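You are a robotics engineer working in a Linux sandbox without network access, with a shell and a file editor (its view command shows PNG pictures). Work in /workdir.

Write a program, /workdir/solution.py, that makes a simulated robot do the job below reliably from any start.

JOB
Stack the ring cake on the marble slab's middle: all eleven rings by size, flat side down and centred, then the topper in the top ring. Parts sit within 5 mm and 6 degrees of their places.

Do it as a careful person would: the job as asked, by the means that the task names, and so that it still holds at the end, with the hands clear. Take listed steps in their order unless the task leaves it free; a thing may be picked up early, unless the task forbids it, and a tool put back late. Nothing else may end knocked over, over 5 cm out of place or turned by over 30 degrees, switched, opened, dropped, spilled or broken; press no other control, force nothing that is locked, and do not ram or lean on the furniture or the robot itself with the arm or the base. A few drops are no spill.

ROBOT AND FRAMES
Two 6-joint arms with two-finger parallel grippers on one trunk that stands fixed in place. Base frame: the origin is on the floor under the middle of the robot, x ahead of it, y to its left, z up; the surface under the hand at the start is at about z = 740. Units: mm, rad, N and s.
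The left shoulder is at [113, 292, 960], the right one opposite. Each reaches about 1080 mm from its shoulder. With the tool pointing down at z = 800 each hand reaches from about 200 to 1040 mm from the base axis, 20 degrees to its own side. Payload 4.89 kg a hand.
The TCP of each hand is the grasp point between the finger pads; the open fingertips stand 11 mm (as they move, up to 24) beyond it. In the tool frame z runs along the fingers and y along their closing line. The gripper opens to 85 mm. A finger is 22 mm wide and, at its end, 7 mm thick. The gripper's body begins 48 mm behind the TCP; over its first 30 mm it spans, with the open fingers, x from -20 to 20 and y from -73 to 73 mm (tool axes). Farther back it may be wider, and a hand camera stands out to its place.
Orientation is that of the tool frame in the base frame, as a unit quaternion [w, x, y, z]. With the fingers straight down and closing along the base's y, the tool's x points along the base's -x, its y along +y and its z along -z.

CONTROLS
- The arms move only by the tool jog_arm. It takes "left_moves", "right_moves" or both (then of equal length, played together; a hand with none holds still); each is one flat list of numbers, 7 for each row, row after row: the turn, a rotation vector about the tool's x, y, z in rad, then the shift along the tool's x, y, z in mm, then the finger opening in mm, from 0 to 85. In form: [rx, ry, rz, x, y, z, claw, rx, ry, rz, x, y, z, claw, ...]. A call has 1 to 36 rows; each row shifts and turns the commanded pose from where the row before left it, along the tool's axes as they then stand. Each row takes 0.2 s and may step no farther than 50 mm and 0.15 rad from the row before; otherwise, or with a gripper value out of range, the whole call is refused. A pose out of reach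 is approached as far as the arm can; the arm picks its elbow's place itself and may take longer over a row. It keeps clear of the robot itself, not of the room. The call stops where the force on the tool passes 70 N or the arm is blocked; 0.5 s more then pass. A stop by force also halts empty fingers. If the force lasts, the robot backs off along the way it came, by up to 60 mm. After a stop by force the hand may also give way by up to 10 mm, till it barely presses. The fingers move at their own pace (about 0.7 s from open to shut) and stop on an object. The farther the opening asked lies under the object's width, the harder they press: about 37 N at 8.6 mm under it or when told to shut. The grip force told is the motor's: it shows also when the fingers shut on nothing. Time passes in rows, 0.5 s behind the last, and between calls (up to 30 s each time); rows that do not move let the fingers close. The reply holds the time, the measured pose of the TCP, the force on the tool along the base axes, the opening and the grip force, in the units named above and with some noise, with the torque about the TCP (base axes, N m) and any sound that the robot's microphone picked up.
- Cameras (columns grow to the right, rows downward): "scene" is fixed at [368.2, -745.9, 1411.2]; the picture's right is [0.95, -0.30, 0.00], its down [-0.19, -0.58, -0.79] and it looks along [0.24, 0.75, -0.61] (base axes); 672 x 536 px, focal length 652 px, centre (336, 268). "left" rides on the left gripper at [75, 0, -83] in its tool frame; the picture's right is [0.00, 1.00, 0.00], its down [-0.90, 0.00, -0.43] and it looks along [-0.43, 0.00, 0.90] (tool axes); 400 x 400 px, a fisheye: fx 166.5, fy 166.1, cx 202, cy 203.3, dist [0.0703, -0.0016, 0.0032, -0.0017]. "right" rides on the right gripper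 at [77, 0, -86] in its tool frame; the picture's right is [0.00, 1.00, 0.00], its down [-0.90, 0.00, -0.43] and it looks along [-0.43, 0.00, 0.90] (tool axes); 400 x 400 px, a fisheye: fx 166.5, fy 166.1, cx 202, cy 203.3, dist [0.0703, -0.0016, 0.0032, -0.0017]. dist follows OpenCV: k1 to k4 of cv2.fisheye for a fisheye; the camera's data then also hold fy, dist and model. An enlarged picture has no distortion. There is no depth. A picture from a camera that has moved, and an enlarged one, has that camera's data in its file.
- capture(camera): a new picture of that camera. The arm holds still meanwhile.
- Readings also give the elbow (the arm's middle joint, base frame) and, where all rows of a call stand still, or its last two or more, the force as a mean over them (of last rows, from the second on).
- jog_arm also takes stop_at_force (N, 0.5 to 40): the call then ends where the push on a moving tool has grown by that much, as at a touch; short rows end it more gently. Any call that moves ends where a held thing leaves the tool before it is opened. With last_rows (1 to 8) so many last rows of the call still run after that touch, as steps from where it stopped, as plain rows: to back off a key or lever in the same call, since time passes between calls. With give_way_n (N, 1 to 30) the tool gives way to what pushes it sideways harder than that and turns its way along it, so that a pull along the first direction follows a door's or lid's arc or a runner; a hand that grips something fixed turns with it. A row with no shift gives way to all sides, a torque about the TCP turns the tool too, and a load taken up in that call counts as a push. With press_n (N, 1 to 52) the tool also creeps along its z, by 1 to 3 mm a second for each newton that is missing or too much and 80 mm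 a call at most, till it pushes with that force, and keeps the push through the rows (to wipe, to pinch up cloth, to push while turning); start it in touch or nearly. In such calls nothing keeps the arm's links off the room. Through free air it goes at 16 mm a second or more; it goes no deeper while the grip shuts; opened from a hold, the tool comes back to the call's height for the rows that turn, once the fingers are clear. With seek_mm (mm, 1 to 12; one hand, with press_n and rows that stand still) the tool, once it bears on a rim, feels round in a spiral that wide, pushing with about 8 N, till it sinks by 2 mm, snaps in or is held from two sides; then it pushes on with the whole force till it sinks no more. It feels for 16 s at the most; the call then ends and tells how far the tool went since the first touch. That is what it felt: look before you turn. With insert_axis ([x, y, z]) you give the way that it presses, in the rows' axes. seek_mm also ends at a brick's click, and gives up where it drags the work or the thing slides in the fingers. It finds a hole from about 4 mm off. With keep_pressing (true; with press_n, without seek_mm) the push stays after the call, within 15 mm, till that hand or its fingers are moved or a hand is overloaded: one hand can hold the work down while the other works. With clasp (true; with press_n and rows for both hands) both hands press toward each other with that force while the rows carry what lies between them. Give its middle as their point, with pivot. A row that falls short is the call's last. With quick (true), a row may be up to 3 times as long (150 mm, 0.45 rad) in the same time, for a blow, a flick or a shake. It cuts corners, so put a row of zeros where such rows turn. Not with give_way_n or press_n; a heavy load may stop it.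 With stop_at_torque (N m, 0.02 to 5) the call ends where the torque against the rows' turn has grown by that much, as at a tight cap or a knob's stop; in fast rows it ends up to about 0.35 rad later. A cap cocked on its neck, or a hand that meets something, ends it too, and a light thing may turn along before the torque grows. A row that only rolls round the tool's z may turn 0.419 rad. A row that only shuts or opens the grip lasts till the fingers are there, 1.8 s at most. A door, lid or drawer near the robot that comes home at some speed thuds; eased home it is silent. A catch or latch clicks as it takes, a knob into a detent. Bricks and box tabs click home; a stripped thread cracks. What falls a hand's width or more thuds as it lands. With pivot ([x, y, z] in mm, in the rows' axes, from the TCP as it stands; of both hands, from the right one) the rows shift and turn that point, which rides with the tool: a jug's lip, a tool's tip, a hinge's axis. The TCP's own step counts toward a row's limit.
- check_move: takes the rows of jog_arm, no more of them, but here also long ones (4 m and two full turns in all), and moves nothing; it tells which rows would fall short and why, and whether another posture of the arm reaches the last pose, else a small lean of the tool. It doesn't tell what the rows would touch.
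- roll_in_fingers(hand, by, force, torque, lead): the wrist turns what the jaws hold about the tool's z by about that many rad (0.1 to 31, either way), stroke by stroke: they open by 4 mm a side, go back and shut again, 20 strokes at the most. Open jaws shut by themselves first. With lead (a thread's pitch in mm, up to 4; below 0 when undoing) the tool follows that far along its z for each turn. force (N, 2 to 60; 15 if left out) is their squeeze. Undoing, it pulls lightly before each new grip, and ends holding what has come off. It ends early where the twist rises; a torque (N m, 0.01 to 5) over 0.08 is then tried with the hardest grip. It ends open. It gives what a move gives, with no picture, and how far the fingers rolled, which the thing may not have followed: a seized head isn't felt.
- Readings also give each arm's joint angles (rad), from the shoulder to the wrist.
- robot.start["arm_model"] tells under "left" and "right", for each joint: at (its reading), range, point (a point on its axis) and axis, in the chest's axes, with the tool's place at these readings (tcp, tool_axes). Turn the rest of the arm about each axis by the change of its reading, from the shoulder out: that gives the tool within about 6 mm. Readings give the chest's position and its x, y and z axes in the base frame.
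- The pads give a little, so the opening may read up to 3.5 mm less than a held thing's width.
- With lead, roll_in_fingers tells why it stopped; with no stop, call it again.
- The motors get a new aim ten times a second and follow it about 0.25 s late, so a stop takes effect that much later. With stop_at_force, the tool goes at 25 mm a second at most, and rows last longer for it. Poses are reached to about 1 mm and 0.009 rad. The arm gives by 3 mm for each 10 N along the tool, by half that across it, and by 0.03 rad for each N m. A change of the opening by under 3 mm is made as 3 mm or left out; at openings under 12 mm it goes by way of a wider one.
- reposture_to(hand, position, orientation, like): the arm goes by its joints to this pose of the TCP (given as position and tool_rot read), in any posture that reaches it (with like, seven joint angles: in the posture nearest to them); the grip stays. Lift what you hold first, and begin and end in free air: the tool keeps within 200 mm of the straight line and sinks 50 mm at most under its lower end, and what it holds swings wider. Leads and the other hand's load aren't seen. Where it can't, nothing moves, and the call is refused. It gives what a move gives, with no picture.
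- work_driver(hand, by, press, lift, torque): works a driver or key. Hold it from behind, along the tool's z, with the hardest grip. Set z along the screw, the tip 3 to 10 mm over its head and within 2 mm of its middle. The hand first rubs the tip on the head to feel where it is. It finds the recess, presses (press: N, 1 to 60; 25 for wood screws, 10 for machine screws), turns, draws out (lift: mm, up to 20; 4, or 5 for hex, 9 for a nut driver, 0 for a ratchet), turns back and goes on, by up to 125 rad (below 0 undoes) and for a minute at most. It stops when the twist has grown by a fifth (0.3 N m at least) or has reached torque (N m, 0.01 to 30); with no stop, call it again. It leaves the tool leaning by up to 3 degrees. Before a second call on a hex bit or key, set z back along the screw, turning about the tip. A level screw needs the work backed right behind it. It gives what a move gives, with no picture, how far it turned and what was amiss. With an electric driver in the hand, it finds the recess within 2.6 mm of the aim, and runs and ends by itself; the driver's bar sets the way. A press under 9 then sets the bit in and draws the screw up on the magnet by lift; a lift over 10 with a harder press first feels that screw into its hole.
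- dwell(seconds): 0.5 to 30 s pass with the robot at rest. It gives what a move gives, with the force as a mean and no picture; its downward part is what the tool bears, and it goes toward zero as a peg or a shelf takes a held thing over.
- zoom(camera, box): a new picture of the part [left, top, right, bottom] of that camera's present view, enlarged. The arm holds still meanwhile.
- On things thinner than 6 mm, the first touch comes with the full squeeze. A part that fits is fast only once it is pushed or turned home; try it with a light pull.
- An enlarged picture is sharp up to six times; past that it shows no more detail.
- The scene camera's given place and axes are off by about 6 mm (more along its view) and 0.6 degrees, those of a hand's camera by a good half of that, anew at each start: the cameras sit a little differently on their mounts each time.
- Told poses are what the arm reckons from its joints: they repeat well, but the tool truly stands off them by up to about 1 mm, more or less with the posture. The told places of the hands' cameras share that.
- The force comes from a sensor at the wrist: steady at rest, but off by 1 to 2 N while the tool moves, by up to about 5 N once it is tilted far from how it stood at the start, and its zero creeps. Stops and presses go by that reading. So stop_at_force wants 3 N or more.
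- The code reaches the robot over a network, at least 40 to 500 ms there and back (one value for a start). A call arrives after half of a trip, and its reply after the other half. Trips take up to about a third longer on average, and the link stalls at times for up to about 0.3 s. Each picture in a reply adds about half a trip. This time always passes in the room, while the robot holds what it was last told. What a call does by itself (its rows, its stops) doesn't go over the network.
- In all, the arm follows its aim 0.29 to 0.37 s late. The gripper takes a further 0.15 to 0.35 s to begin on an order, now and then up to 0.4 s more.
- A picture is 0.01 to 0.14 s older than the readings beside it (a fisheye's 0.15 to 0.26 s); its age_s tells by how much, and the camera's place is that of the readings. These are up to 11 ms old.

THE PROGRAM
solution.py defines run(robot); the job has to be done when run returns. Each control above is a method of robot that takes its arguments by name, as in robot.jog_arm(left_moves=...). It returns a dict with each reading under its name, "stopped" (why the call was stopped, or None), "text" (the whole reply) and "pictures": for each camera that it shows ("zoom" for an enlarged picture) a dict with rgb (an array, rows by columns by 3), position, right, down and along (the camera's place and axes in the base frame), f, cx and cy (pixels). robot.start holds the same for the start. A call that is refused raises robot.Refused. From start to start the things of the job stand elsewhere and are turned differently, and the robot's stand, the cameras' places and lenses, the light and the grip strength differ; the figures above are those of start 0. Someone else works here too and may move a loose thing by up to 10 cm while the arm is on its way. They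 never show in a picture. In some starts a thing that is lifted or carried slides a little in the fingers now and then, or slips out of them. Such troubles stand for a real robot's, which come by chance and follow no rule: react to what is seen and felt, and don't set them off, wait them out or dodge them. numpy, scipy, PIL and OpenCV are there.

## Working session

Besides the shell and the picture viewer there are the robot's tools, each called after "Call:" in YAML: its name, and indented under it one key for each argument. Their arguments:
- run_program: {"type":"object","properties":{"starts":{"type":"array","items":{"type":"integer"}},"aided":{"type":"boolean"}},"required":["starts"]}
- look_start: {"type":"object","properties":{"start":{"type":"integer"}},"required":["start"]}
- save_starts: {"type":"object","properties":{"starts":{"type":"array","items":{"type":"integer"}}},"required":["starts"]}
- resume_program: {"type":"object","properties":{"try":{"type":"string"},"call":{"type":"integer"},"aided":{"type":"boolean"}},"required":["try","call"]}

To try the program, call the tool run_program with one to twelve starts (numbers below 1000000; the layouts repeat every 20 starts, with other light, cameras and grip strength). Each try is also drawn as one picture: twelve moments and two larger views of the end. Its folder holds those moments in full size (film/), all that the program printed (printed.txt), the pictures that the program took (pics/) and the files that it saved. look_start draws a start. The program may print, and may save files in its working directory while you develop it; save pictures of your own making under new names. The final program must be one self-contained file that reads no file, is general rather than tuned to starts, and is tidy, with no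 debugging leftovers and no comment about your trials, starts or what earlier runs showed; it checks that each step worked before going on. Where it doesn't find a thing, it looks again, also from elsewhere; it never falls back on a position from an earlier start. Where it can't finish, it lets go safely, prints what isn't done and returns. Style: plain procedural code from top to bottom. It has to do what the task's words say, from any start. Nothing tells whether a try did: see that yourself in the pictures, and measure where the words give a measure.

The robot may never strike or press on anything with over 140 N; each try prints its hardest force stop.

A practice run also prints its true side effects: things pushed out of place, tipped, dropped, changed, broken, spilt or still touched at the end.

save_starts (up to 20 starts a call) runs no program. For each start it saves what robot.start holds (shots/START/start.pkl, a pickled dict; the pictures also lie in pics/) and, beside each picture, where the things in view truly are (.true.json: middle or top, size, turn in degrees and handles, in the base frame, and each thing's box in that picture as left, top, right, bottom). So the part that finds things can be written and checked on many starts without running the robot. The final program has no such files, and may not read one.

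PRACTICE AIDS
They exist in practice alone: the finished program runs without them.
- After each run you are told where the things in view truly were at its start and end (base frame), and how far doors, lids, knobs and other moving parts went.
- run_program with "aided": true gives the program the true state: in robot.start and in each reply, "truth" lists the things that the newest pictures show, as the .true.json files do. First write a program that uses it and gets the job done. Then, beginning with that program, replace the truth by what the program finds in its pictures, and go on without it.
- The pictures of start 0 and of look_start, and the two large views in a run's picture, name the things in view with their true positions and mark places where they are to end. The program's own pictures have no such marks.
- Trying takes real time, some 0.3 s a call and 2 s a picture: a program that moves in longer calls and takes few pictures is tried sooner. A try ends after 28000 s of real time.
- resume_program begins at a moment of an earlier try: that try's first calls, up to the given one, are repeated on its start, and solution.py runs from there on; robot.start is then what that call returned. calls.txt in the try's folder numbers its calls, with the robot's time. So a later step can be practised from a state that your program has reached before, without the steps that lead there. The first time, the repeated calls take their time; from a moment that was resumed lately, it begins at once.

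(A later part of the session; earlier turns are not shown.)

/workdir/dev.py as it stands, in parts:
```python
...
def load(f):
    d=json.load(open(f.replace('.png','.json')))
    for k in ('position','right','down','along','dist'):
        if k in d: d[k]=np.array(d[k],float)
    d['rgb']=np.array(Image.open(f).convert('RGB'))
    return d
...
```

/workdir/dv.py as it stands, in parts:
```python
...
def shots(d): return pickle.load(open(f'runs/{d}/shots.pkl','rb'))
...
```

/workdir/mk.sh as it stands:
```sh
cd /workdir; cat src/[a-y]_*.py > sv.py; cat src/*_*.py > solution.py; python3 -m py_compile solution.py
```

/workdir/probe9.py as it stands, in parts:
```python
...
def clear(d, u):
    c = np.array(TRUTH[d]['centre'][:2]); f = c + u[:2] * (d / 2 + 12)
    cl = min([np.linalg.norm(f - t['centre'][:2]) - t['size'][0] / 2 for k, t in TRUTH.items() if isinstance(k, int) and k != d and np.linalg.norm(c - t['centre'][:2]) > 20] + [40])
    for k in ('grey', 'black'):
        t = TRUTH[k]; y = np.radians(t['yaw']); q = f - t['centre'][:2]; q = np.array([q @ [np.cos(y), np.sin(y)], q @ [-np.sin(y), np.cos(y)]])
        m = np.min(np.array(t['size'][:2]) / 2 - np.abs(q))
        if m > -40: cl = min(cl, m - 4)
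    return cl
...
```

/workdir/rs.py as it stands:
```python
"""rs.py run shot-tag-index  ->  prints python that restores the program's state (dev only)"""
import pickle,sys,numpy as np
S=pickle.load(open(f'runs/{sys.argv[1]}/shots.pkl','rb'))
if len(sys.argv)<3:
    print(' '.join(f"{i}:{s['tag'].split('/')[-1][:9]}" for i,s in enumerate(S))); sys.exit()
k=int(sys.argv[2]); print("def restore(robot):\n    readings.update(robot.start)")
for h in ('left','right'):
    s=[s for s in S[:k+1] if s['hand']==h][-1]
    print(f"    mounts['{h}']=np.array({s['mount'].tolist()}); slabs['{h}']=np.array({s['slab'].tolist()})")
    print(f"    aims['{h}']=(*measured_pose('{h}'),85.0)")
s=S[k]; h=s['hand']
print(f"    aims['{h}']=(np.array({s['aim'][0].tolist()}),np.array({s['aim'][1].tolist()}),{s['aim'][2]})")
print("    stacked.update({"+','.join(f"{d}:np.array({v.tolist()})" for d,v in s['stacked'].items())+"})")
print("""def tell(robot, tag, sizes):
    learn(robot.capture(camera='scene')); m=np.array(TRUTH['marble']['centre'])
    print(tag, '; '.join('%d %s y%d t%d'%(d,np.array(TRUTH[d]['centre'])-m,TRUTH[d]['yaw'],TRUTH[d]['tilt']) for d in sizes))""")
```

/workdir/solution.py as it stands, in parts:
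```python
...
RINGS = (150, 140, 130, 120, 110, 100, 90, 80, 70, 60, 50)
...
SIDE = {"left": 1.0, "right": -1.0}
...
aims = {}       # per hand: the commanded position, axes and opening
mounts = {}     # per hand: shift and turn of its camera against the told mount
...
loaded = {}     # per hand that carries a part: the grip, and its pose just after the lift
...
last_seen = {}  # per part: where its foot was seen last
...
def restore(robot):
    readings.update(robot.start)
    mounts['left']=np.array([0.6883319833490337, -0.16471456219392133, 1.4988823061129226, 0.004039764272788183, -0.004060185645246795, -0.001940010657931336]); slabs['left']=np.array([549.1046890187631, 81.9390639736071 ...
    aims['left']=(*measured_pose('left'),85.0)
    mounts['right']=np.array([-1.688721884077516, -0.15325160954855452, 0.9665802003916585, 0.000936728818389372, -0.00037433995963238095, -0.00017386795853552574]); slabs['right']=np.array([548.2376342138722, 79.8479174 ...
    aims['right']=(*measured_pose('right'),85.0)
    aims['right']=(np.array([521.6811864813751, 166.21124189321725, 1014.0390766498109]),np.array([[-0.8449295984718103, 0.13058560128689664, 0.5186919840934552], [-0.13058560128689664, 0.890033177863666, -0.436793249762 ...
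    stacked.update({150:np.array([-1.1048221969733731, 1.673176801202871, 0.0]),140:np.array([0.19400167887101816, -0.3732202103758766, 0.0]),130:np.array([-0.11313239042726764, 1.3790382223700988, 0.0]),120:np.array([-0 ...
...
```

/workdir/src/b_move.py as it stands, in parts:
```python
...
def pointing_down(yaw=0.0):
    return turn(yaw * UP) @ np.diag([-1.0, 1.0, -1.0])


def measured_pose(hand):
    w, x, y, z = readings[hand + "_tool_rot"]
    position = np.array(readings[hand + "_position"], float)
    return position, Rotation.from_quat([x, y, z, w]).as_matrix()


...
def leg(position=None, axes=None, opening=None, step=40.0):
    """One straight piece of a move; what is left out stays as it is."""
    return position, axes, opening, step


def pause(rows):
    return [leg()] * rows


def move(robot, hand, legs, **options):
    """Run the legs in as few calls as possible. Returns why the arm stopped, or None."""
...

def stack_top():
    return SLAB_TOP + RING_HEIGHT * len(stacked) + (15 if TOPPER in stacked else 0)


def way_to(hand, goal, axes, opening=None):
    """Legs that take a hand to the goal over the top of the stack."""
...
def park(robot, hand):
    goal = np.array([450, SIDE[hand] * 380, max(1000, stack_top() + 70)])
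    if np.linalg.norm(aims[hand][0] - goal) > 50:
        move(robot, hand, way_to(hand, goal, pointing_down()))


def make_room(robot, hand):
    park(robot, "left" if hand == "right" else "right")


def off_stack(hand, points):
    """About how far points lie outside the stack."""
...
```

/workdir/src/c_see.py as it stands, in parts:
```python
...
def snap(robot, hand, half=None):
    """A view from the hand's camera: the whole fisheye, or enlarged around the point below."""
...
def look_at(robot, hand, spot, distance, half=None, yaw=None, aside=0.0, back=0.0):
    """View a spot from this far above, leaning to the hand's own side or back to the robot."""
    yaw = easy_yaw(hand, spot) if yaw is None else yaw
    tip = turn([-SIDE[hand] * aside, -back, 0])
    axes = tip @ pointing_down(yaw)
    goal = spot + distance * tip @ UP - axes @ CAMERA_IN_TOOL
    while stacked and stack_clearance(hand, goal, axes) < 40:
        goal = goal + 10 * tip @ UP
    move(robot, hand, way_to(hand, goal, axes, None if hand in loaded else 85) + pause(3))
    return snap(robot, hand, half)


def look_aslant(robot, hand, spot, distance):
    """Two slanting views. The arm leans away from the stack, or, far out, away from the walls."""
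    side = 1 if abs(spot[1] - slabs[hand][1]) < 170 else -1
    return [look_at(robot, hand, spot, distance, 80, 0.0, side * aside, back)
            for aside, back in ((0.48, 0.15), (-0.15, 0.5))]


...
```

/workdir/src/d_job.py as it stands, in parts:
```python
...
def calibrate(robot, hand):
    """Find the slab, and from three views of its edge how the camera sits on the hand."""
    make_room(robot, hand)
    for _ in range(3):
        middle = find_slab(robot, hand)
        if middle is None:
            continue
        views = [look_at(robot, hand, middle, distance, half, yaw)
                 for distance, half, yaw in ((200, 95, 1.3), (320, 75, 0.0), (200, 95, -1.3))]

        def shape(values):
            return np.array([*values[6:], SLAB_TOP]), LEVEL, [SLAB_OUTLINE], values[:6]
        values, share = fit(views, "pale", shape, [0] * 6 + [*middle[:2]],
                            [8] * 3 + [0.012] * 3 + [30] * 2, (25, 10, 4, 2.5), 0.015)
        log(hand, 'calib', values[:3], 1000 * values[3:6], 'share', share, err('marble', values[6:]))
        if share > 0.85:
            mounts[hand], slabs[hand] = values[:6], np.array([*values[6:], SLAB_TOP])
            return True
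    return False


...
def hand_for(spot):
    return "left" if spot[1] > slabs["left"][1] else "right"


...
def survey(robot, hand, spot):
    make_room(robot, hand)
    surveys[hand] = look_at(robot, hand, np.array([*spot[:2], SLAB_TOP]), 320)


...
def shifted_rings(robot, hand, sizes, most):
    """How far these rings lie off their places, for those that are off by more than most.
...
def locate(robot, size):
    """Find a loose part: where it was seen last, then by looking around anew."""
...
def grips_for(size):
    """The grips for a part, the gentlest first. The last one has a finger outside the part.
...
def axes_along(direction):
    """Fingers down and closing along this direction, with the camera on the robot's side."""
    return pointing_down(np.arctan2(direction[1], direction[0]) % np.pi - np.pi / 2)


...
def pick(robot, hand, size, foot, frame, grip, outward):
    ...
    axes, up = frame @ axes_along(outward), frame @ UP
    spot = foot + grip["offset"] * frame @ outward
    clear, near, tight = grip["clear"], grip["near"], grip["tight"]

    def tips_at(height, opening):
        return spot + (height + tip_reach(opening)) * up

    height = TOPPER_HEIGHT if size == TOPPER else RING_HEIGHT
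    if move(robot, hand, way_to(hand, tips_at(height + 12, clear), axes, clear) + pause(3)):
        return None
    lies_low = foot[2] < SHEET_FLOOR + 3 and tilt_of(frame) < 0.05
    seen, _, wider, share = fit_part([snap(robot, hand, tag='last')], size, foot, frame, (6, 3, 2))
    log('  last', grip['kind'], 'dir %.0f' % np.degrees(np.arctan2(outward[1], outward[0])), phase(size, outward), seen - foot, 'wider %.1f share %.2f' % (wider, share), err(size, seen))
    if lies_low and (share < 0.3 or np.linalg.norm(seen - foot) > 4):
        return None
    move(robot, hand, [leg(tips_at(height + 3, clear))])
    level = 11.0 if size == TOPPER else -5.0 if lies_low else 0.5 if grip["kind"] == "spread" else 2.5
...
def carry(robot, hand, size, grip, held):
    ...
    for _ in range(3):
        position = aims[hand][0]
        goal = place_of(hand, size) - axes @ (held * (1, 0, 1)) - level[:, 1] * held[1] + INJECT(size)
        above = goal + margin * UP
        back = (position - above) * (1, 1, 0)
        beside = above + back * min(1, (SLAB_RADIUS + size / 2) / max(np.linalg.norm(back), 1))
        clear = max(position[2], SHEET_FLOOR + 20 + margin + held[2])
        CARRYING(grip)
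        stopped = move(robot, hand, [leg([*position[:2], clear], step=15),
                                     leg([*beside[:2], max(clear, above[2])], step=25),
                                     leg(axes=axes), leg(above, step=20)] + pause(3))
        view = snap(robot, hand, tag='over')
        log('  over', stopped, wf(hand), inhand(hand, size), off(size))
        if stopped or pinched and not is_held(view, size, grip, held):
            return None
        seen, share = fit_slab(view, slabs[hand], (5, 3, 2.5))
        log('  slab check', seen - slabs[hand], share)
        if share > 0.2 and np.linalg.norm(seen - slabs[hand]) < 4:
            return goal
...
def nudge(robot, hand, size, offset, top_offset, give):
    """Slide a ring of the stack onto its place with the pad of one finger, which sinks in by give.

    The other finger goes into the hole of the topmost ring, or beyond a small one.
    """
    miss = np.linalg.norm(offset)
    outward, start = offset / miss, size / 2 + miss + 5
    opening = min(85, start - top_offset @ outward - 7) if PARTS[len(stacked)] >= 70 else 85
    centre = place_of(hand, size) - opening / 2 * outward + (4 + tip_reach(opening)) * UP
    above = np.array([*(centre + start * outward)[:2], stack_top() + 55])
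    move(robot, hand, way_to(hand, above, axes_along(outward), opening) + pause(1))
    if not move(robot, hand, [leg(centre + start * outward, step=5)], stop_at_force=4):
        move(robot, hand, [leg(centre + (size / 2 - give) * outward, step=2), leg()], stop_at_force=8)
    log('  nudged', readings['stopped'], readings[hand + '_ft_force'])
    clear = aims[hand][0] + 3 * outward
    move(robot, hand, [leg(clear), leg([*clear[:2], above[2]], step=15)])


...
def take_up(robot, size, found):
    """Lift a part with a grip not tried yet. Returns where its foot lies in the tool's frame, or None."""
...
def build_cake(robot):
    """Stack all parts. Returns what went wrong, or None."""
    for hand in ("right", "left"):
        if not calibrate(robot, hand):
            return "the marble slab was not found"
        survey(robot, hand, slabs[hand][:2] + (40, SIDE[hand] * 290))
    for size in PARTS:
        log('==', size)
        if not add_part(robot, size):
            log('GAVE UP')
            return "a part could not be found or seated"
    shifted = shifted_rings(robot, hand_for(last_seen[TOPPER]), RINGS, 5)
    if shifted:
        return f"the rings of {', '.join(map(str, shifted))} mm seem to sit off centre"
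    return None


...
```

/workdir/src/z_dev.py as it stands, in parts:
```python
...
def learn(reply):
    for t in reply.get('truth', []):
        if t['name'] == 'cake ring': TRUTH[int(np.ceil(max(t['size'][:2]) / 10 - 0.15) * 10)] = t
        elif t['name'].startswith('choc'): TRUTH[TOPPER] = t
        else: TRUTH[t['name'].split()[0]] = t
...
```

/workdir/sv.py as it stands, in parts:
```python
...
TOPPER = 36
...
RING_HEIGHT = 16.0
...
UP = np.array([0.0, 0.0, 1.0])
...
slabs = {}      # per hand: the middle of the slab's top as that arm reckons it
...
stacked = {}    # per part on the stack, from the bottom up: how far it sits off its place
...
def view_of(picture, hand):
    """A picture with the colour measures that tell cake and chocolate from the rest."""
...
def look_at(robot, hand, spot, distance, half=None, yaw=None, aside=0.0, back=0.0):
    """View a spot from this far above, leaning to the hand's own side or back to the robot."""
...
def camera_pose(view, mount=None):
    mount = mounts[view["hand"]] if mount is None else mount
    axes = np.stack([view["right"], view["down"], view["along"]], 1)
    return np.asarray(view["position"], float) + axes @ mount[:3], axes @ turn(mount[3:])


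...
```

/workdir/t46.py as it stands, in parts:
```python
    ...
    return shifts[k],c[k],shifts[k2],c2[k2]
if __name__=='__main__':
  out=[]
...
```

Call:
resume_program:
  try: "087_start204"
  call: 409

```text
start 204: the program ran to its end; ended at 773 s after 2 calls; force stops 0; side effects: none; picture: runs/089_start204/film.png
truly, at the start (base frame, mm): marble cake slab middle [549.0, 81.0, 749.0], turned -100.0 degrees; cake ring middle [700.0, 439.0, 752.0], turned 90.0 degrees; cake ring middle [698.0, -271.0, 752.0], turned 130.0 degrees; cake ring middle [576.0, 309.0, 752.0], turned 170.0 degrees; cake ring middle [568.0, -131.0, 752.0], turned -150.0 degrees; cake ring middle [714.0, -121.0, 752.0], turned -110.0 degrees; cake ring middle [723.0, 289.0, 752.0], turned -70.0 degrees; cake ring middle [563.0, -305.0, 752.0], turned -30.0 degrees; cake ring middle [552.0, 495.0, 752.0], turned -11.0 degrees; cake ring middle [700.0, 439.0, 752.0], turned 50.0 degrees; cake ring middle [698.0, -271.0, 752.0], turned 90.0 degrees; cake ring middle [576.0, 309.0, 752.0], turned 130.0 degrees; chocolate topper middle [513.0, -221.0, 765.0], turned 90.0 degrees; black baking sheet middle [638.0, -205.0, 744.0], turned -90.0 degrees; grey baking sheet middle [642.0, 379.0, 744.0], turned -90.0 degrees; ring cake leaflet middle [930.0, 80.0, 873.0], turned -89.0 degrees
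truly, at the end (base frame, mm): marble cake slab middle [549.0, 81.0, 749.0], turned -100.0 degrees; cake ring middle [548.0, 83.0, 766.0], turned 91.0 degrees; cake ring middle [549.0, 81.0, 782.0], turned 129.0 degrees; cake ring middle [549.0, 82.0, 798.0], turned 170.0 degrees; cake ring middle [548.0, 80.0, 814.0], turned -151.0 degrees; cake ring middle [549.0, 81.0, 830.0], turned -110.0 degrees; cake ring middle [550.0, 82.0, 846.0], turned -70.0 degrees; cake ring middle [549.0, 80.0, 862.0], turned -31.0 degrees; cake ring middle [550.0, 82.0, 878.0], turned -11.0 degrees; cake ring middle [548.0, 83.0, 894.0], turned 48.0 degrees; cake ring middle [548.0, 80.0, 910.0], turned 90.0 degrees; cake ring middle [548.0, 82.0, 926.0], turned 130.0 degrees; chocolate topper middle [549.0, 82.0, 943.0], turned 90.0 degrees; grey baking sheet middle [642.0, 379.0, 744.0], turned -90.0 degrees; black baking sheet middle [638.0, -205.0, 744.0], turned -90.0 degrees; yellow prep bowl middle [546.0, -663.0, 764.0], turned 90.0 degrees
[ 521.68118648  166.21124189 1014.03907665]
every row is in reach
[[ 0.000e+00  0.000e+00  0.000e+00  0.000e+00  0.000e+00  0.000e+00
   8.500e+01]
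 [-3.000e-02  4.000e-02  0.000e+00  9.790e+00 -3.508e+01  1.491e+01
   8.500e+01]
 [-3.000e-02  4.000e-02  0.000e+00  9.200e+00 -3.558e+01  1.409e+01
   8.500e+01]
 [-3.000e-02  4.000e-02  0.000e+00  8.650e+00 -3.605e+01  1.322e+01
   8.500e+01]
 [-3.000e-02  4.000e-02  0.000e+00  8.130e+00 -3.648e+01  1.232e+01
   8.500e+01]
 [-3.000e-02  4.000e-02  0.000e+00  7.640e+00 -3.689e+01  1.138e+01
   8.500e+01]
 [-3.000e-02  4.000e-02  0.000e+00  7.200e+00 -3.726e+01  1.041e+01
   8.500e+01]
 [-3.000e-02  4.000e-02  0.000e+00  6.800e+00 -3.760e+01  9.420e+00
   8.500e+01]
 [-3.000e-02  4.000e-02  0.000e+00  6.430e+00 -3.791e+01  8.390e+00
   8.500e+01]
 [-3.000e-02  4.000e-02  0.000e+00  6.110e+00 -3.818e+01  7.340e+00
   8.500e+01]
 [-3.000e-02  4.000e-02  0.000e+00  5.840e+00 -3.841e+01  6.270e+00
   8.500e+01]
 [-3.000e-02  4.000e-02  0.000e+00  5.600e+00 -3.861e+01  5.180e+00
   8.500e+01]
 [-3.000e-02  4.000e-02  0.000e+00  5.410e+00 -3.877e+01  4.080e+00
   8.500e+01]
 [-3.000e-02  4.000e-02  0.000e+00  5.270e+00 -3.889e+01  2.970e+00
   8.500e+01]
 [-3.000e-02  4.000e-02  0.000e+00  5.170e+00 -3.897e+01  1.840e+00
   8.500e+01]
 [ 0.000e+00  0.000e+00  0.000e+00  0.000e+00  0.000e+00  0.000e+00
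   8.500e+01]]
None ['clock: 773.0', 'right_position: [449.4, -379.9, 1004.7]', 'right_tool_rot: [0.003, -0.003, 1.0, -0.001]', 'right_ft_force: [0.9, 0.2, -0.2]', 'right_moment: [-0.03, 0.12, 0.01]', 'right_gripper_width: 85.2', 'right_finger_force: 0.0', 'right_joint angles: [-0.246, -0.25, 0.0, 2.147, 1.902, 1.571, -0.255]', 'right_elbow: [-39.9, -388.0, 1372.0]', "right joints allow a turn about the tool's z of: [3.316, -2.793]"]
```

```bash
cd /workdir && cp sv.py solution.py; python3 rs.py 087_start204 149 | sed '/^def tell/,$d' >> solution.py; cat >> solution.py <<'EOF'
def run(robot):
    restore(robot); stacked[TOPPER]=np.zeros(3)
    class R:
        def jog_arm(self, **k):
            print(robot.check_move(**k)['text']); print(np.reshape(k['right_moves'],(-1,7))[:3].round(3).tolist(), len(k['right_moves'])/7)
            r=robot.jog_arm(**k); print(r['stopped'], [l for l in r['text'].split('\n') if not l.startswith(('left','chest'))]); return r
        def zoom(self, **k): return robot.zoom(**k)
    hand='right'
    middle = slabs[hand] + RING_HEIGHT * len(stacked) / 2 * UP
    look_at(R(), hand, middle, 260, 80, 0.0, 0.48, 0.57)
EOF
```

```text
(no output)
```

Call:
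resume_program:
  try: "087_start204"
  call: 409

```text
start 204: the program ran to its end; ended at 770 s after 3 calls; force stops 0; side effects: none; picture: runs/090_start204/film.png
truly, at the start (base frame, mm): marble cake slab middle [549.0, 81.0, 749.0], turned -100.0 degrees; cake ring middle [700.0, 439.0, 752.0], turned 90.0 degrees; cake ring middle [698.0, -271.0, 752.0], turned 130.0 degrees; cake ring middle [576.0, 309.0, 752.0], turned 170.0 degrees; cake ring middle [568.0, -131.0, 752.0], turned -150.0 degrees; cake ring middle [714.0, -121.0, 752.0], turned -110.0 degrees; cake ring middle [723.0, 289.0, 752.0], turned -70.0 degrees; cake ring middle [563.0, -305.0, 752.0], turned -30.0 degrees; cake ring middle [552.0, 495.0, 752.0], turned -11.0 degrees; cake ring middle [700.0, 439.0, 752.0], turned 50.0 degrees; cake ring middle [698.0, -271.0, 752.0], turned 90.0 degrees; cake ring middle [576.0, 309.0, 752.0], turned 130.0 degrees; chocolate topper middle [513.0, -221.0, 765.0], turned 90.0 degrees; black baking sheet middle [638.0, -205.0, 744.0], turned -90.0 degrees; grey baking sheet middle [642.0, 379.0, 744.0], turned -90.0 degrees; ring cake leaflet middle [930.0, 80.0, 873.0], turned -89.0 degrees
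truly, at the end (base frame, mm): marble cake slab middle [549.0, 81.0, 749.0], turned -100.0 degrees; cake ring middle [548.0, 83.0, 766.0], turned 91.0 degrees; cake ring middle [549.0, 81.0, 782.0], turned 129.0 degrees; cake ring middle [549.0, 82.0, 798.0], turned 170.0 degrees; cake ring middle [548.0, 80.0, 814.0], turned -151.0 degrees; cake ring middle [549.0, 81.0, 830.0], turned -110.0 degrees; cake ring middle [550.0, 82.0, 846.0], turned -70.0 degrees; cake ring middle [549.0, 80.0, 862.0], turned -31.0 degrees; cake ring middle [550.0, 82.0, 878.0], turned -11.0 degrees; cake ring middle [548.0, 83.0, 894.0], turned 48.0 degrees; cake ring middle [548.0, 80.0, 910.0], turned 90.0 degrees; cake ring middle [548.0, 82.0, 926.0], turned 130.0 degrees; chocolate topper middle [549.0, 82.0, 943.0], turned 90.0 degrees; grey baking sheet middle [642.0, 379.0, 744.0], turned -90.0 degrees
right hand would fall short: row 1 (row 1: the arm would meet the other arm; short by 13.0 mm and 0.0 rad; another posture of the arm reaches the last pose)
[[0.0, 0.0, 0.0, -10.872, -9.156, -15.405, 85.0], [-0.13, 0.0, 0.039, 3.222, -21.962, 10.778, 85.0], [-0.13, 0.0, 0.039, 2.345, -23.278, 7.842, 85.0]] 12.0
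None ['clock: 770.0', 'right_position: [519.2, 166.5, 1021.6]', 'right_tool_rot: [0.283, -0.001, 0.93, -0.234]', 'right_ft_force: [0.0, 2.0, 1.3]', 'right_moment: [-0.1, 0.11, -0.14]', 'right_gripper_width: 85.2', 'right_finger_force: 0.1', 'right_joint angles: [0.948, 0.695, 0.0, 1.086, 1.719, 2.32, 0.97]', 'right_elbow: [213.1, -195.0, 1287.0]', 'right hand out of reach, approached as far as the arm can: row 1 (row 1: the arm would meet the other arm; short by 13.0 mm and 0.0 rad)', "right joints allow a turn about the tool's z of: [2.094, -4.014]"]
```

```bash
cd /workdir && python3 - <<'EOF'
import pickle,glob,numpy as np,json
for s in range(20):
    st=pickle.load(open(f'shots/{s}/start.pkl','rb'))
    f=glob.glob(f'shots/{s}/pics/*scene.true.json')
    T=json.load(open(f[0])) if f else []
    T=T if isinstance(T,list) else T.get('things',T)
    g=[t['centre'][:2] for t in T if 'grey' in t['name']]; m=[t['centre'][:2] for t in T if 'marble' in t['name']]
    print(s, st['left_position'], st['right_position'], g, m)
print([(t['name'],t['centre'],t['size']) for t in T if 'ring' not in t['name']])
EOF
```

```text
0 [618.9, 504.9, 1005.9] [559.5, -36.1, 1037.3] [[626.0, 369.0]] [[552.0, 62.0]]
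1 [587.0, 369.2, 1024.9] [535.8, -163.7, 1035.2] [[688.0, 315.0]] [[626.0, 20.0]]
2 [564.6, 327.7, 1038.3] [536.0, -163.1, 1088.9] [[684.0, 258.0]] [[599.0, -29.0]]
3 [556.6, 418.9, 1057.1] [664.0, -189.2, 1018.2] [[681.0, 329.0]] [[622.0, 24.0]]
4 [489.5, 346.0, 1084.7] [547.9, -119.3, 992.3] [[642.0, 379.0]] [[549.0, 81.0]]
5 [585.9, 256.5, 1028.1] [607.2, -220.3, 1065.7] [[688.0, 265.0]] [[592.0, -10.0]]
6 [698.5, 354.9, 1043.7] [602.2, -149.5, 1079.5] [[786.0, 281.0]] [[751.0, -24.0]]
7 [603.2, 245.6, 1012.8] [623.1, -251.6, 1004.9] [[639.0, 228.0]] [[546.0, -78.0]]
8 [675.6, 313.8, 982.2] [572.2, -190.8, 1081.4] [[686.0, 222.0]] [[583.0, -69.0]]
9 [666.4, 273.7, 1002.7] [683.8, -253.9, 1012.2] [[688.0, 265.0]] [[635.0, -14.0]]
10 [592.5, 371.2, 1067.2] [536.8, -161.6, 1007.0] [[782.0, 379.0]] [[733.0, 70.0]]
11 [533.0, 172.6, 1035.4] [642.3, -230.6, 1031.2] [[738.0, 215.0]] [[607.0, -71.0]]
12 [613.8, 395.8, 1025.8] [554.6, -81.1, 1000.3] [[733.0, 325.0]] [[657.0, 41.0]]
13 [576.2, 307.4, 1061.5] [634.4, -245.2, 1053.3] [[635.0, 267.0]] [[606.0, -6.0]]
14 [580.4, 307.2, 1084.7] [596.8, -220.9, 1061.6] [[639.0, 212.0]] [[575.0, -65.0]]
15 [664.9, 329.2, 1004.9] [587.0, -145.0, 1005.3] [[791.0, 316.0]] [[745.0, 39.0]]
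16 [636.5, 380.7, 995.2] [550.3, -105.7, 1002.1] [[636.0, 326.0]] [[577.0, 41.0]]
17 [606.3, 256.4, 1013.8] [691.3, -255.5, 1024.5] [[785.0, 262.0]] [[741.0, -19.0]]
18 [610.8, 382.5, 1044.8] [528.8, -186.4, 1005.1] [[701.0, 263.0]] [[622.0, -10.0]]
19 [589.2, 426.3, 1030.1] [544.7, -132.0, 999.4] [[738.0, 365.0]] [[703.0, 96.0]]
[('marble cake slab', [703.0, 96.0, 749.0], [180.0, 180.0, 18.0]), ('chocolate topper', [594.0, -195.0, 765.0], [36.0, 36.0, 43.0]), ('black baking sheet', [719.0, -204.0, 744.0], [320.0, 310.0, 9.0]), ('grey baking sheet', [738.0, 365.0, 744.0], [320.0, 310.0, 9.0])]
```

View /workdir/runs/087_start204/film.png

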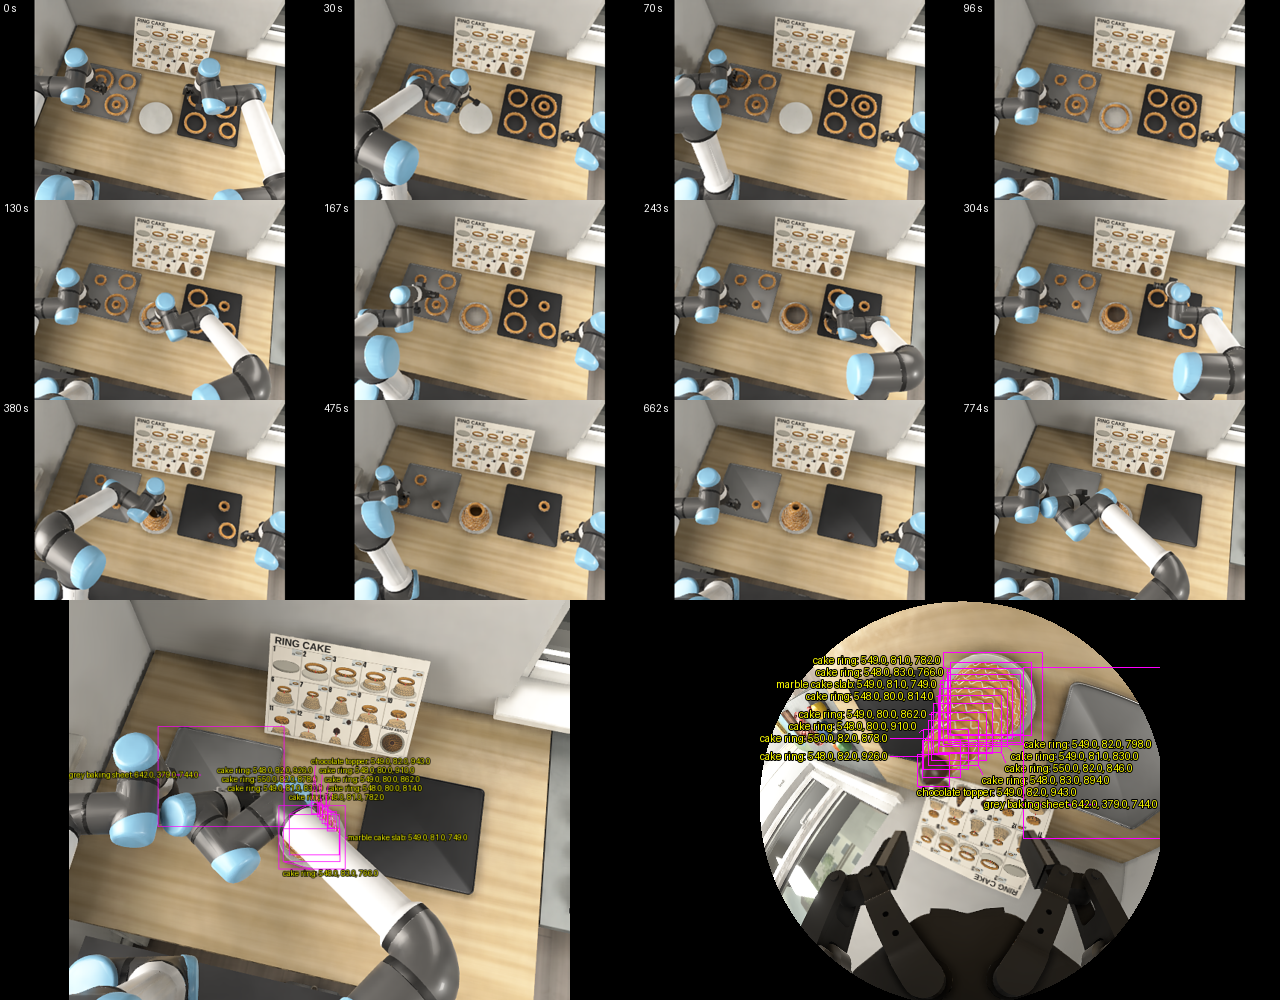

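```bash
cd /workdir && python3 - <<'EOF'
import pickle,numpy as np,cv2
ims=[]
for s in (0,7,11):
    st=pickle.load(open(f'shots/{s}/start.pkl','rb')); p=st['pictures']['scene']
    im=np.ascontiguousarray(p['rgb']).copy(); A=np.array([p['right'],p['down'],p['along']]); e=np.array(p['position'])
    def px(P): q=A@(np.array(P,float)-e); return (int(p['cx']+p['f']*q[0]/q[2]),int(p['cy']+p['f']*q[1]/q[2]))
    for y in (400,500,600,700,800):
        cv2.line(im,px([300,y,740]),px([1000,y,740]),(255,0,0),1); cv2.putText(im,str(y),px([1000,y,740]),0,0.35,(0,0,255),1)
    ims.append(im)
cv2.imwrite('/tmp/w.png',np.hstack(ims)[...,::-1])
EOF
```

```text
(no output)
```

View /tmp/w.png

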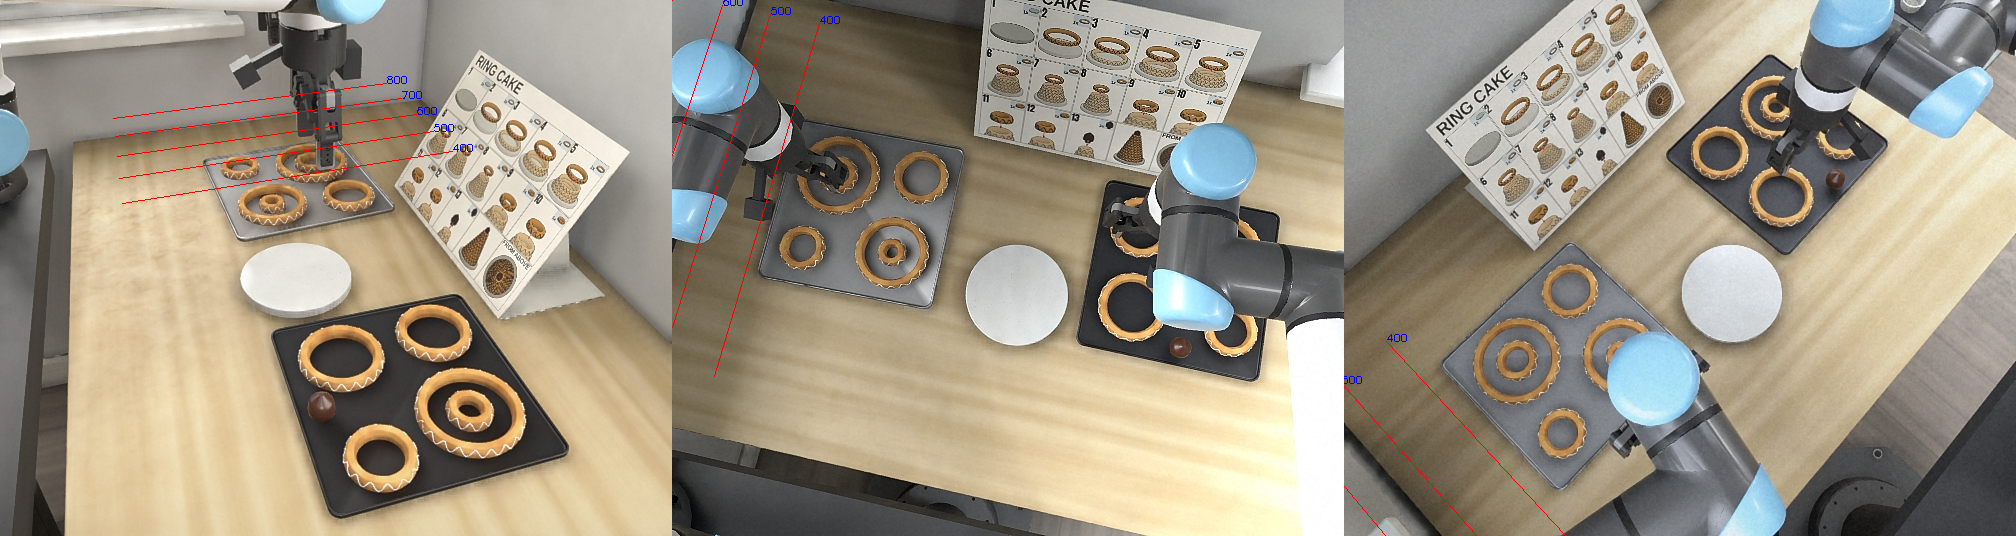

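```bash
cd /workdir && python3 - <<'EOF'
import pickle,glob,numpy as np
from scipy.spatial.transform import Rotation
np.set_printoptions(precision=1,suppress=True,linewidth=200)
D={}
for r in sorted(glob.glob('runs/087_*')):
    S=pickle.load(open(r+'/shots.pkl','rb')); row=[]
    for s in S:
        t=s['tag'].split('/')[-1]; d=s['pose'][0]-s['aim'][0]; a=Rotation.from_matrix(s['pose'][1]@s['aim'][1].T).magnitude()
        D.setdefault(t,[]).append([*d,1000*a])
        if t=='over': row.append('%.1f'%np.hypot(*d[:2]))
    print(r,' '.join(row))
for t,v in D.items():
    v=np.array(v); h=np.hypot(v[:,0],v[:,1]); print(t,len(v),'xy med/95/max',np.percentile(h,[50,95,100]),'z',np.percentile(v[:,2],[0,5,50,95,100]),'mrad',np.percentile(v[:,3],[50,95,100]))
EOF
```

```text
runs/087_start200 0.9 2.3 0.9 0.2 0.1 1.5 0.7 0.1 0.5 1.0 1.0 0.9
runs/087_start201 0.5 0.4 1.3 1.3 0.4 0.8 0.7 0.5 0.1 0.5 0.4 2.1
runs/087_start202 0.3 0.9 0.8 0.3 0.7 0.7 1.4 0.4 2.0 0.9 0.8 0.0
runs/087_start203 0.5 0.7 0.8 0.7 0.5 1.3 2.0 0.2 1.1 2.7 0.8 3.5
runs/087_start204 2.3 1.1 0.8 0.3 1.3 0.4 0.4 0.9 1.9 0.4 0.7 2.1
runs/087_start205 1.2 0.2 0.5 0.9 0.8 0.6 1.0 1.4 0.1 0.8 0.7 0.9 2.1
runs/087_start206 0.8 0.4 1.5 0.6 0.3 0.3 0.1 0.5 0.5 0.7 0.7 0.9 1.0
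runs/087_start207 0.3 1.8 0.9 0.4 0.6 0.9 1.5 0.4 1.7 0.1 0.5 1.1
runs/087_start208 0.9 0.0 0.2 0.8 0.6 0.4 0.5 0.4 0.9 0.6 0.6 0.6
runs/087_start209 0.2 0.0 0.9 1.3 0.9 0.1 0.9 1.0 1.2 0.5 1.4 0.7 3.1
find_slab 20 xy med/95/max [0.5 1.1 1.6] z [-0.7 -0.6 -0.2  0.3  0.3] mrad [0.  4.9 4.9]
calibrate 60 xy med/95/max [0.5 1.1 1.6] z [-0.8 -0.6 -0.1  0.6  0.9] mrad [4.5 7.4 9.7]
survey 22 xy med/95/max [0.6 1.4 1.5] z [-0.7 -0.5 -0.2  0.2  0.5] mrad [4.5 7.2 7.5]
inspect 141 xy med/95/max [1.  2.  3.9] z [-2.5 -1.6 -0.4  0.7  1.7] mrad [ 4.9  9.2 12.9]
look_aslant 530 xy med/95/max [0.9 2.  4.1] z [-3.1 -1.6 -0.4  1.   4. ] mrad [ 4.8  9.  11.3]
last 136 xy med/95/max [0.9 2.  3.6] z [-2.8 -1.7 -0.5  0.7  1.5] mrad [ 5. 10. 12.]
held 130 xy med/95/max [0.5 1.1 1.8] z [-1.2 -0.8 -0.3  0.3  1.5] mrad [ 2.   7.2 10.8]
over 123 xy med/95/max [0.7 2.1 3.5] z [-1.9 -1.4 -0.4  1.2  3.6] mrad [ 3.5  7.6 10.8]
view_stack 129 xy med/95/max [0.9 2.2 4.5] z [-2.5 -1.6 -0.4  1.1  3.6] mrad [ 4.9  8.9 10.2]
shifted_rings 250 xy med/95/max [0.7 2.1 3.1] z [-3.3 -1.6 -0.3  1.5  4.9] mrad [ 4.8  8.7 10.9]
```

```bash
cd /workdir && python3 - <<'EOF'
p='src/b_move.py'; s=open(p).read()
s=s.replace('''def stack_top():''','''def hover(robot, hand, legs):
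    """Run the legs, let the arm come to rest, and count further moves from its measured position."""
    stopped = move(robot, hand, legs + pause(3))
    aims[hand] = (measured_pose(hand)[0], *aims[hand][1:])
    return stopped


def stack_top():''')
s=s.replace('''    goal = np.array([450, SIDE[hand] * 380, max(1000, stack_top() + 70)])
''','''    """Take a hand aside, well clear of the stack and of the other arm."""
    middle = next(iter(slabs.values()), np.zeros(3))
    goal = np.array([450, middle[1] + SIDE[hand] * 400, max(1000, stack_top() + 70)])
''')
s=s.replace('''def make_room(robot, hand):
    park(robot, "left" if hand == "right" else "right")


''','')
open(p,'w').write(s)
p='src/c_see.py'; s=open(p).read()
s=s.replace('''    move(robot, hand, way_to(hand, goal, axes, None if hand in loaded else 85) + pause(3))
''','''    park(robot, "left" if hand == "right" else "right")
    hover(robot, hand, way_to(hand, goal, axes, None if hand in loaded else 85))
''')
open(p,'w').write(s)
p='src/d_job.py'; s=open(p).read()
s=s.replace('    make_room(robot, hand)\n','')
s=s.replace('if move(robot, hand, way_to(hand, tips_at(height + 12, clear), axes, clear) + pause(3)):','if hover(robot, hand, way_to(hand, tips_at(height + 12, clear), axes, clear)):')
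s=s.replace('''        stopped = move(robot, hand, [leg([*position[:2], clear], step=15),
                                     leg([*beside[:2], max(clear, above[2])], step=25),
                                     leg(axes=axes), leg(above, step=20)] + pause(3))''','''        stopped = hover(robot, hand, [leg([*position[:2], clear], step=15),
                                      leg([*beside[:2], max(clear, above[2])], step=25),
                                      leg(axes=axes), leg(above, step=20)])''')
s=s.replace('move(robot, hand, way_to(hand, above, axes_along(outward), opening) + pause(1))','hover(robot, hand, way_to(hand, above, axes_along(outward), opening))')
s=s.replace('shifted_rings(robot, hand_for(last_seen[TOPPER]), RINGS, 5)','shifted_rings(robot, "right", RINGS, 5)')
open(p,'w').write(s)
EOF
grep -n "make_room" src/*.py; cat > exp_drop.py <<'EOF'

def build_cake(robot):
    hand = 'right'
    calibrate(robot, hand); slabs['left'] = slabs[hand]; mounts['left'] = np.zeros(6)
    survey(robot, hand, slabs[hand][:2] + (40, -290))
    found = locate(robot, TOPPER); view, foot, frame = found
    grip = grips_for(TOPPER)[0]
    take_up(robot, TOPPER, found); del loaded[hand]
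    for n, h in enumerate(RNG.permutation([35, 80, 130, 200, 230])):
        p = np.array([slabs[hand][0] - 150 + RNG.uniform(-20, 20), slabs[hand][1] - RNG.uniform(100, 250), 780 + h])
        move(robot, hand, way_to(hand, p, pointing_down()))
        v = RNG.normal(0, 1, 3) * (1, 1, 0); v *= 20 / np.linalg.norm(v)
        move(robot, hand, [leg(p + v * k, opening=None if k < 2 else 50) for k in range(1, 7)]); robot.dwell(seconds=3)
        snap(robot, hand); learn(robot.capture(camera='scene')); t = TRUTH[TOPPER]
        print(h, 'moved', np.subtract(t['centre'], p + 4 * v)[:2], 'z', t['centre'][2], t['foot_top_z'], 'tilt', t['tilt'], 'yaw', t['yaw'])
        spot = np.array([*t['centre'][:2], 741.])
        if t['centre'][2] < 700: break
        look_at(robot, hand, spot, 216, 80); look_aslant(robot, hand, spot, 216)
        a = RNG.uniform(0, 3.14) if t['tilt'] < 5 else np.radians(t['yaw'])
        z = t['foot_top_z'][0]
        move(robot, hand, way_to(hand, np.array([*spot[:2], 900]), pointing_down(), 70) + [leg([*spot[:2], z + 28], step=10), leg(opening=30), leg([*spot[:2], 850], step=10)])
EOF
sh mk.sh && cat exp_drop.py >> solution.py
```

```text
(no output)
```

Call:
run_program:
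  starts: [201,210,215]
  aided: true

```text
start 201: the program ran to its end; ended at 169 s after 88 calls; force stops 0; side effects: cake topper is still touched; picture: runs/091_start201/film.png
truly, at the start (base frame, mm): marble cake slab middle [626.0, 20.0, 749.0], turned -87.0 degrees; cake ring middle [746.0, 375.0, 752.0], turned 90.0 degrees; cake ring middle [748.0, -321.0, 752.0], turned 130.0 degrees; cake ring middle [622.0, 245.0, 752.0], turned 170.0 degrees; cake ring middle [618.0, -181.0, 752.0], turned -150.0 degrees; cake ring middle [764.0, -171.0, 752.0], turned -110.0 degrees; cake ring middle [770.0, 225.0, 752.0], turned -70.0 degrees; cake ring middle [613.0, -355.0, 752.0], turned -30.0 degrees; cake ring middle [600.0, 405.0, 752.0], turned 10.0 degrees; cake ring middle [746.0, 375.0, 752.0], turned 50.0 degrees; cake ring middle [748.0, -321.0, 752.0], turned 90.0 degrees; cake ring middle [622.0, 245.0, 752.0], turned 130.0 degrees; chocolate topper middle [563.0, -271.0, 765.0], turned 90.0 degrees; black baking sheet middle [688.0, -255.0, 744.0], turned -90.0 degrees; grey baking sheet middle [688.0, 315.0, 744.0], turned -90.0 degrees
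truly, at the end (base frame, mm): marble cake slab middle [626.0, 20.0, 749.0], turned -87.0 degrees; cake ring middle [746.0, 375.0, 752.0], turned 90.0 degrees; cake ring middle [748.0, -321.0, 752.0], turned 130.0 degrees; cake ring middle [622.0, 245.0, 752.0], turned 170.0 degrees; cake ring middle [618.0, -181.0, 752.0], turned -150.0 degrees; cake ring middle [764.0, -171.0, 752.0], turned -110.0 degrees; cake ring middle [770.0, 225.0, 752.0], turned -70.0 degrees; cake ring middle [613.0, -355.0, 752.0], turned -30.0 degrees; cake ring middle [600.0, 405.0, 752.0], turned 10.0 degrees; cake ring middle [746.0, 375.0, 752.0], turned 50.0 degrees; cake ring middle [748.0, -321.0, 752.0], turned 90.0 degrees; cake ring middle [622.0, 245.0, 752.0], turned 130.0 degrees; chocolate topper middle [453.0, -378.0, 994.0], turned -57.0 degrees; grey baking sheet middle [688.0, 315.0, 744.0], turned -90.0 degrees; black baking sheet middle [688.0, -255.0, 744.0], turned -90.0 degrees; yellow prep bowl middle [596.0, -713.0, 764.0], turned 90.0 degrees
130 moved [  -6.5 -102.3] z 758.0 [729.0, 787.0] tilt 138 yaw -92.0
200 moved [ -93.7 -114.4] z 757.0 [733.0, 781.0] tilt 102 yaw -114.0
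80 moved [22.5  0.4] z 757.0 [732.0, 782.0] tilt 102 yaw -120.0
230 moved [  89.7 -211.2] z 758.0 [727.0, 789.0] tilt 138 yaw -64.0
35 moved [ 35.8 -32.3] z 759.0 [727.0, 792.0] tilt 53 yaw 34.0
The cake is stacked.
Not stacked: the 150 mm ring
Not stacked: the 140 mm ring
Not stacked: the 130 mm ring
Not stacked: the 120 mm ring
Not stacked: the 110 mm ring
Not stacked: the 100 mm ring
Not stacked: the 90 mm ring
Not stacked: the 80 mm ring
Not stacked: the 70 mm ring
Not stacked: the 60 mm ring
Not stacked: the 50 mm ring
Not stacked: the topper

start 210: the program ran to its end; ended at 178 s after 88 calls; force stops 0; side effects: cake topper is still touched; picture: runs/091_start210/film.png
truly, at the start (base frame, mm): marble cake slab middle [733.0, 70.0, 749.0], turned -93.0 degrees; cake ring middle [837.0, 442.0, 752.0], turned 92.0 degrees; cake ring middle [848.0, -271.0, 752.0], turned 130.0 degrees; cake ring middle [719.0, 307.0, 752.0], turned 172.0 degrees; cake ring middle [718.0, -131.0, 752.0], turned -150.0 degrees; cake ring middle [864.0, -121.0, 752.0], turned -110.0 degrees; cake ring middle [883.0, 279.0, 752.0], turned 27.0 degrees; cake ring middle [713.0, -305.0, 752.0], turned -30.0 degrees; cake ring middle [690.0, 466.0, 752.0], turned 12.0 degrees; cake ring middle [837.0, 442.0, 752.0], turned 52.0 degrees; cake ring middle [848.0, -271.0, 752.0], turned 90.0 degrees; cake ring middle [719.0, 307.0, 752.0], turned 132.0 degrees; chocolate topper middle [663.0, -221.0, 765.0], turned 90.0 degrees; grey baking sheet middle [782.0, 379.0, 744.0], turned -88.0 degrees; black baking sheet middle [788.0, -205.0, 744.0], turned -90.0 degrees
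truly, at the end (base frame, mm): marble cake slab middle [733.0, 70.0, 749.0], turned -93.0 degrees; cake ring middle [837.0, 442.0, 752.0], turned 92.0 degrees; cake ring middle [848.0, -271.0, 752.0], turned 130.0 degrees; cake ring middle [719.0, 307.0, 752.0], turned 172.0 degrees; cake ring middle [718.0, -131.0, 752.0], turned -150.0 degrees; cake ring middle [864.0, -121.0, 752.0], turned -110.0 degrees; cake ring middle [883.0, 279.0, 752.0], turned 27.0 degrees; cake ring middle [713.0, -305.0, 752.0], turned -30.0 degrees; cake ring middle [690.0, 466.0, 752.0], turned 12.0 degrees; cake ring middle [837.0, 442.0, 752.0], turned 52.0 degrees; cake ring middle [848.0, -271.0, 752.0], turned 90.0 degrees; cake ring middle [719.0, 307.0, 752.0], turned 132.0 degrees; chocolate topper middle [449.0, -330.0, 994.0], turned -52.0 degrees; grey baking sheet middle [782.0, 379.0, 744.0], turned -88.0 degrees; black baking sheet middle [788.0, -205.0, 744.0], turned -90.0 degrees
80 moved [35.  6.] z 761.0 [740.0, 783.0] tilt 0 yaw 83.0
35 moved [-44.  -58.9] z 757.0 [728.0, 786.0] tilt 102 yaw -145.0
130 moved [ -0.9 -16.9] z 757.0 [731.0, 783.0] tilt 102 yaw -135.0
200 moved [-0.8 69.3] z 759.0 [727.0, 791.0] tilt 53 yaw 145.0
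230 moved [ -12.7 -124.5] z 757.0 [728.0, 786.0] tilt 102 yaw -49.0
The cake is stacked.
Not stacked: the 150 mm ring
Not stacked: the 140 mm ring
Not stacked: the 130 mm ring
Not stacked: the 120 mm ring
Not stacked: the 110 mm ring
Not stacked: the 100 mm ring
Not stacked: the 90 mm ring
Not stacked: the 80 mm ring
Not stacked: the 70 mm ring
Not stacked: the 60 mm ring
Not stacked: the 50 mm ring
Not stacked: the topper

start 215: the program ran to its end; ended at 180 s after 80 calls; force stops 0; side effects: cake topper on the floor; picture: runs/091_start215/film.png
truly, at the start (base frame, mm): marble cake slab middle [745.0, 39.0, 749.0], turned -95.0 degrees; cake ring middle [849.0, 376.0, 752.0], turned 90.0 degrees; cake ring middle [848.0, -321.0, 752.0], turned 130.0 degrees; cake ring middle [725.0, 246.0, 752.0], turned 170.0 degrees; cake ring middle [718.0, -181.0, 752.0], turned -150.0 degrees; cake ring middle [864.0, -171.0, 752.0], turned -110.0 degrees; cake ring middle [873.0, 226.0, 752.0], turned -70.0 degrees; cake ring middle [713.0, -355.0, 752.0], turned -30.0 degrees; cake ring middle [703.0, 406.0, 752.0], turned 10.0 degrees; cake ring middle [849.0, 376.0, 752.0], turned 50.0 degrees; cake ring middle [848.0, -321.0, 752.0], turned 90.0 degrees; cake ring middle [725.0, 246.0, 752.0], turned 130.0 degrees; chocolate topper middle [663.0, -271.0, 765.0], turned 90.0 degrees; grey baking sheet middle [791.0, 316.0, 744.0], turned -90.0 degrees; black baking sheet middle [788.0, -255.0, 744.0], turned -90.0 degrees
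truly, at the end (base frame, mm): marble cake slab middle [745.0, 39.0, 749.0], turned -95.0 degrees; cake ring middle [849.0, 376.0, 752.0], turned 90.0 degrees; cake ring middle [847.0, -319.0, 752.0], turned 130.0 degrees; cake ring middle [725.0, 246.0, 752.0], turned 170.0 degrees; cake ring middle [722.0, -182.0, 751.0], turned -150.0 degrees; cake ring middle [864.0, -170.0, 752.0], turned -110.0 degrees; cake ring middle [873.0, 226.0, 752.0], turned -70.0 degrees; cake ring middle [713.0, -355.0, 752.0], turned -30.0 degrees; cake ring middle [703.0, 406.0, 752.0], turned 10.0 degrees; cake ring middle [849.0, 376.0, 752.0], turned 50.0 degrees; cake ring middle [847.0, -319.0, 752.0], turned 90.0 degrees; cake ring middle [725.0, 246.0, 752.0], turned 130.0 degrees; chocolate topper middle [91.0, -776.0, 17.0], turned 173.0 degrees; grey baking sheet middle [791.0, 316.0, 744.0], turned -90.0 degrees; black baking sheet middle [788.0, -254.0, 744.0], turned -90.0 degrees
230 moved [ 25.2 119.5] z 758.0 [730.0, 786.0] tilt 138 yaw -102.0
80 moved [-38.2 -53.3] z 758.0 [728.0, 788.0] tilt 138 yaw -107.0
130 moved [-6.5 -1.2] z 761.0 [735.0, 787.0] tilt 102 yaw -51.0
35 moved [  2.4 -25. ] z 757.0 [729.0, 785.0] tilt 102 yaw -173.0
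200 moved [-535.6 -504.1] z 17.0 [-6.0, 39.0] tilt 102 yaw 173.0
The cake is stacked.
Not stacked: the 150 mm ring
Not stacked: the 140 mm ring
Not stacked: the 130 mm ring
Not stacked: the 120 mm ring
Not stacked: the 110 mm ring
Not stacked: the 100 mm ring
Not stacked: the 90 mm ring
Not stacked: the 80 mm ring
Not stacked: the 70 mm ring
Not stacked: the 60 mm ring
Not stacked: the 50 mm ring
Not stacked: the topper
```

```bash
cd /workdir && cat > t60.py <<'EOF'
import pickle,glob,numpy as np,cv2
from sv import *
def cases(pattern='runs/091_*'):
    out=[]
    for r in sorted(glob.glob(pattern)):
        S=pickle.load(open(r+'/shots.pkl','rb'))
        for i,s in enumerate(S[:-2]):
            if S[i+1]['tag'].endswith('look_aslant') and S[i+2]['tag'].endswith('look_aslant') and not s['tag'].endswith('look_aslant') and TOPPER in s['truth']:
                out.append((r,S[i:i+3]))
    return out
def load(shots):
    h=shots[0]['hand']; mounts[h]=shots[0]['mount']; slabs[h]=shots[0]['slab']; stacked.clear(); stacked.update(shots[0]['stacked'])
    return [view_of(s['pic'],h) for s in shots]
def pix(v,P):
    e,A=camera_pose(v); q=(np.array(P,float)-e)@A; return np.stack([v['cx']-.5+v['f']*q[...,0]/q[...,2],v['cy']-.5+v['f']*q[...,1]/q[...,2]],-1)
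if __name__=='__main__':
    T=[]
    for r,sh in cases():
        V=load(sh); t=sh[0]['truth'][TOPPER]; col=[]
        for v in V:
            u,w=pix(v,t['centre']); c=cv2.getRectSubPix(np.ascontiguousarray(v['rgb']),(110,110),(u,w)); m=cv2.getRectSubPix(v['cocoa'],(110,110),(u,w))
            col+= [c, np.dstack([np.clip(128+400*m,0,255).astype(np.uint8)]*3)]
        T.append(np.vstack(col)); cv2.putText(T[-1],str(t['tilt']),(2,12),0,.45,(0,0,255))
    cv2.imwrite('/tmp/top.png',np.hstack(T)[...,::-1])
EOF
cat > dv_stub.py <<'EOF'
EOF
rm dv_stub.py; python3 t60.py
```

```text
(no output)
```

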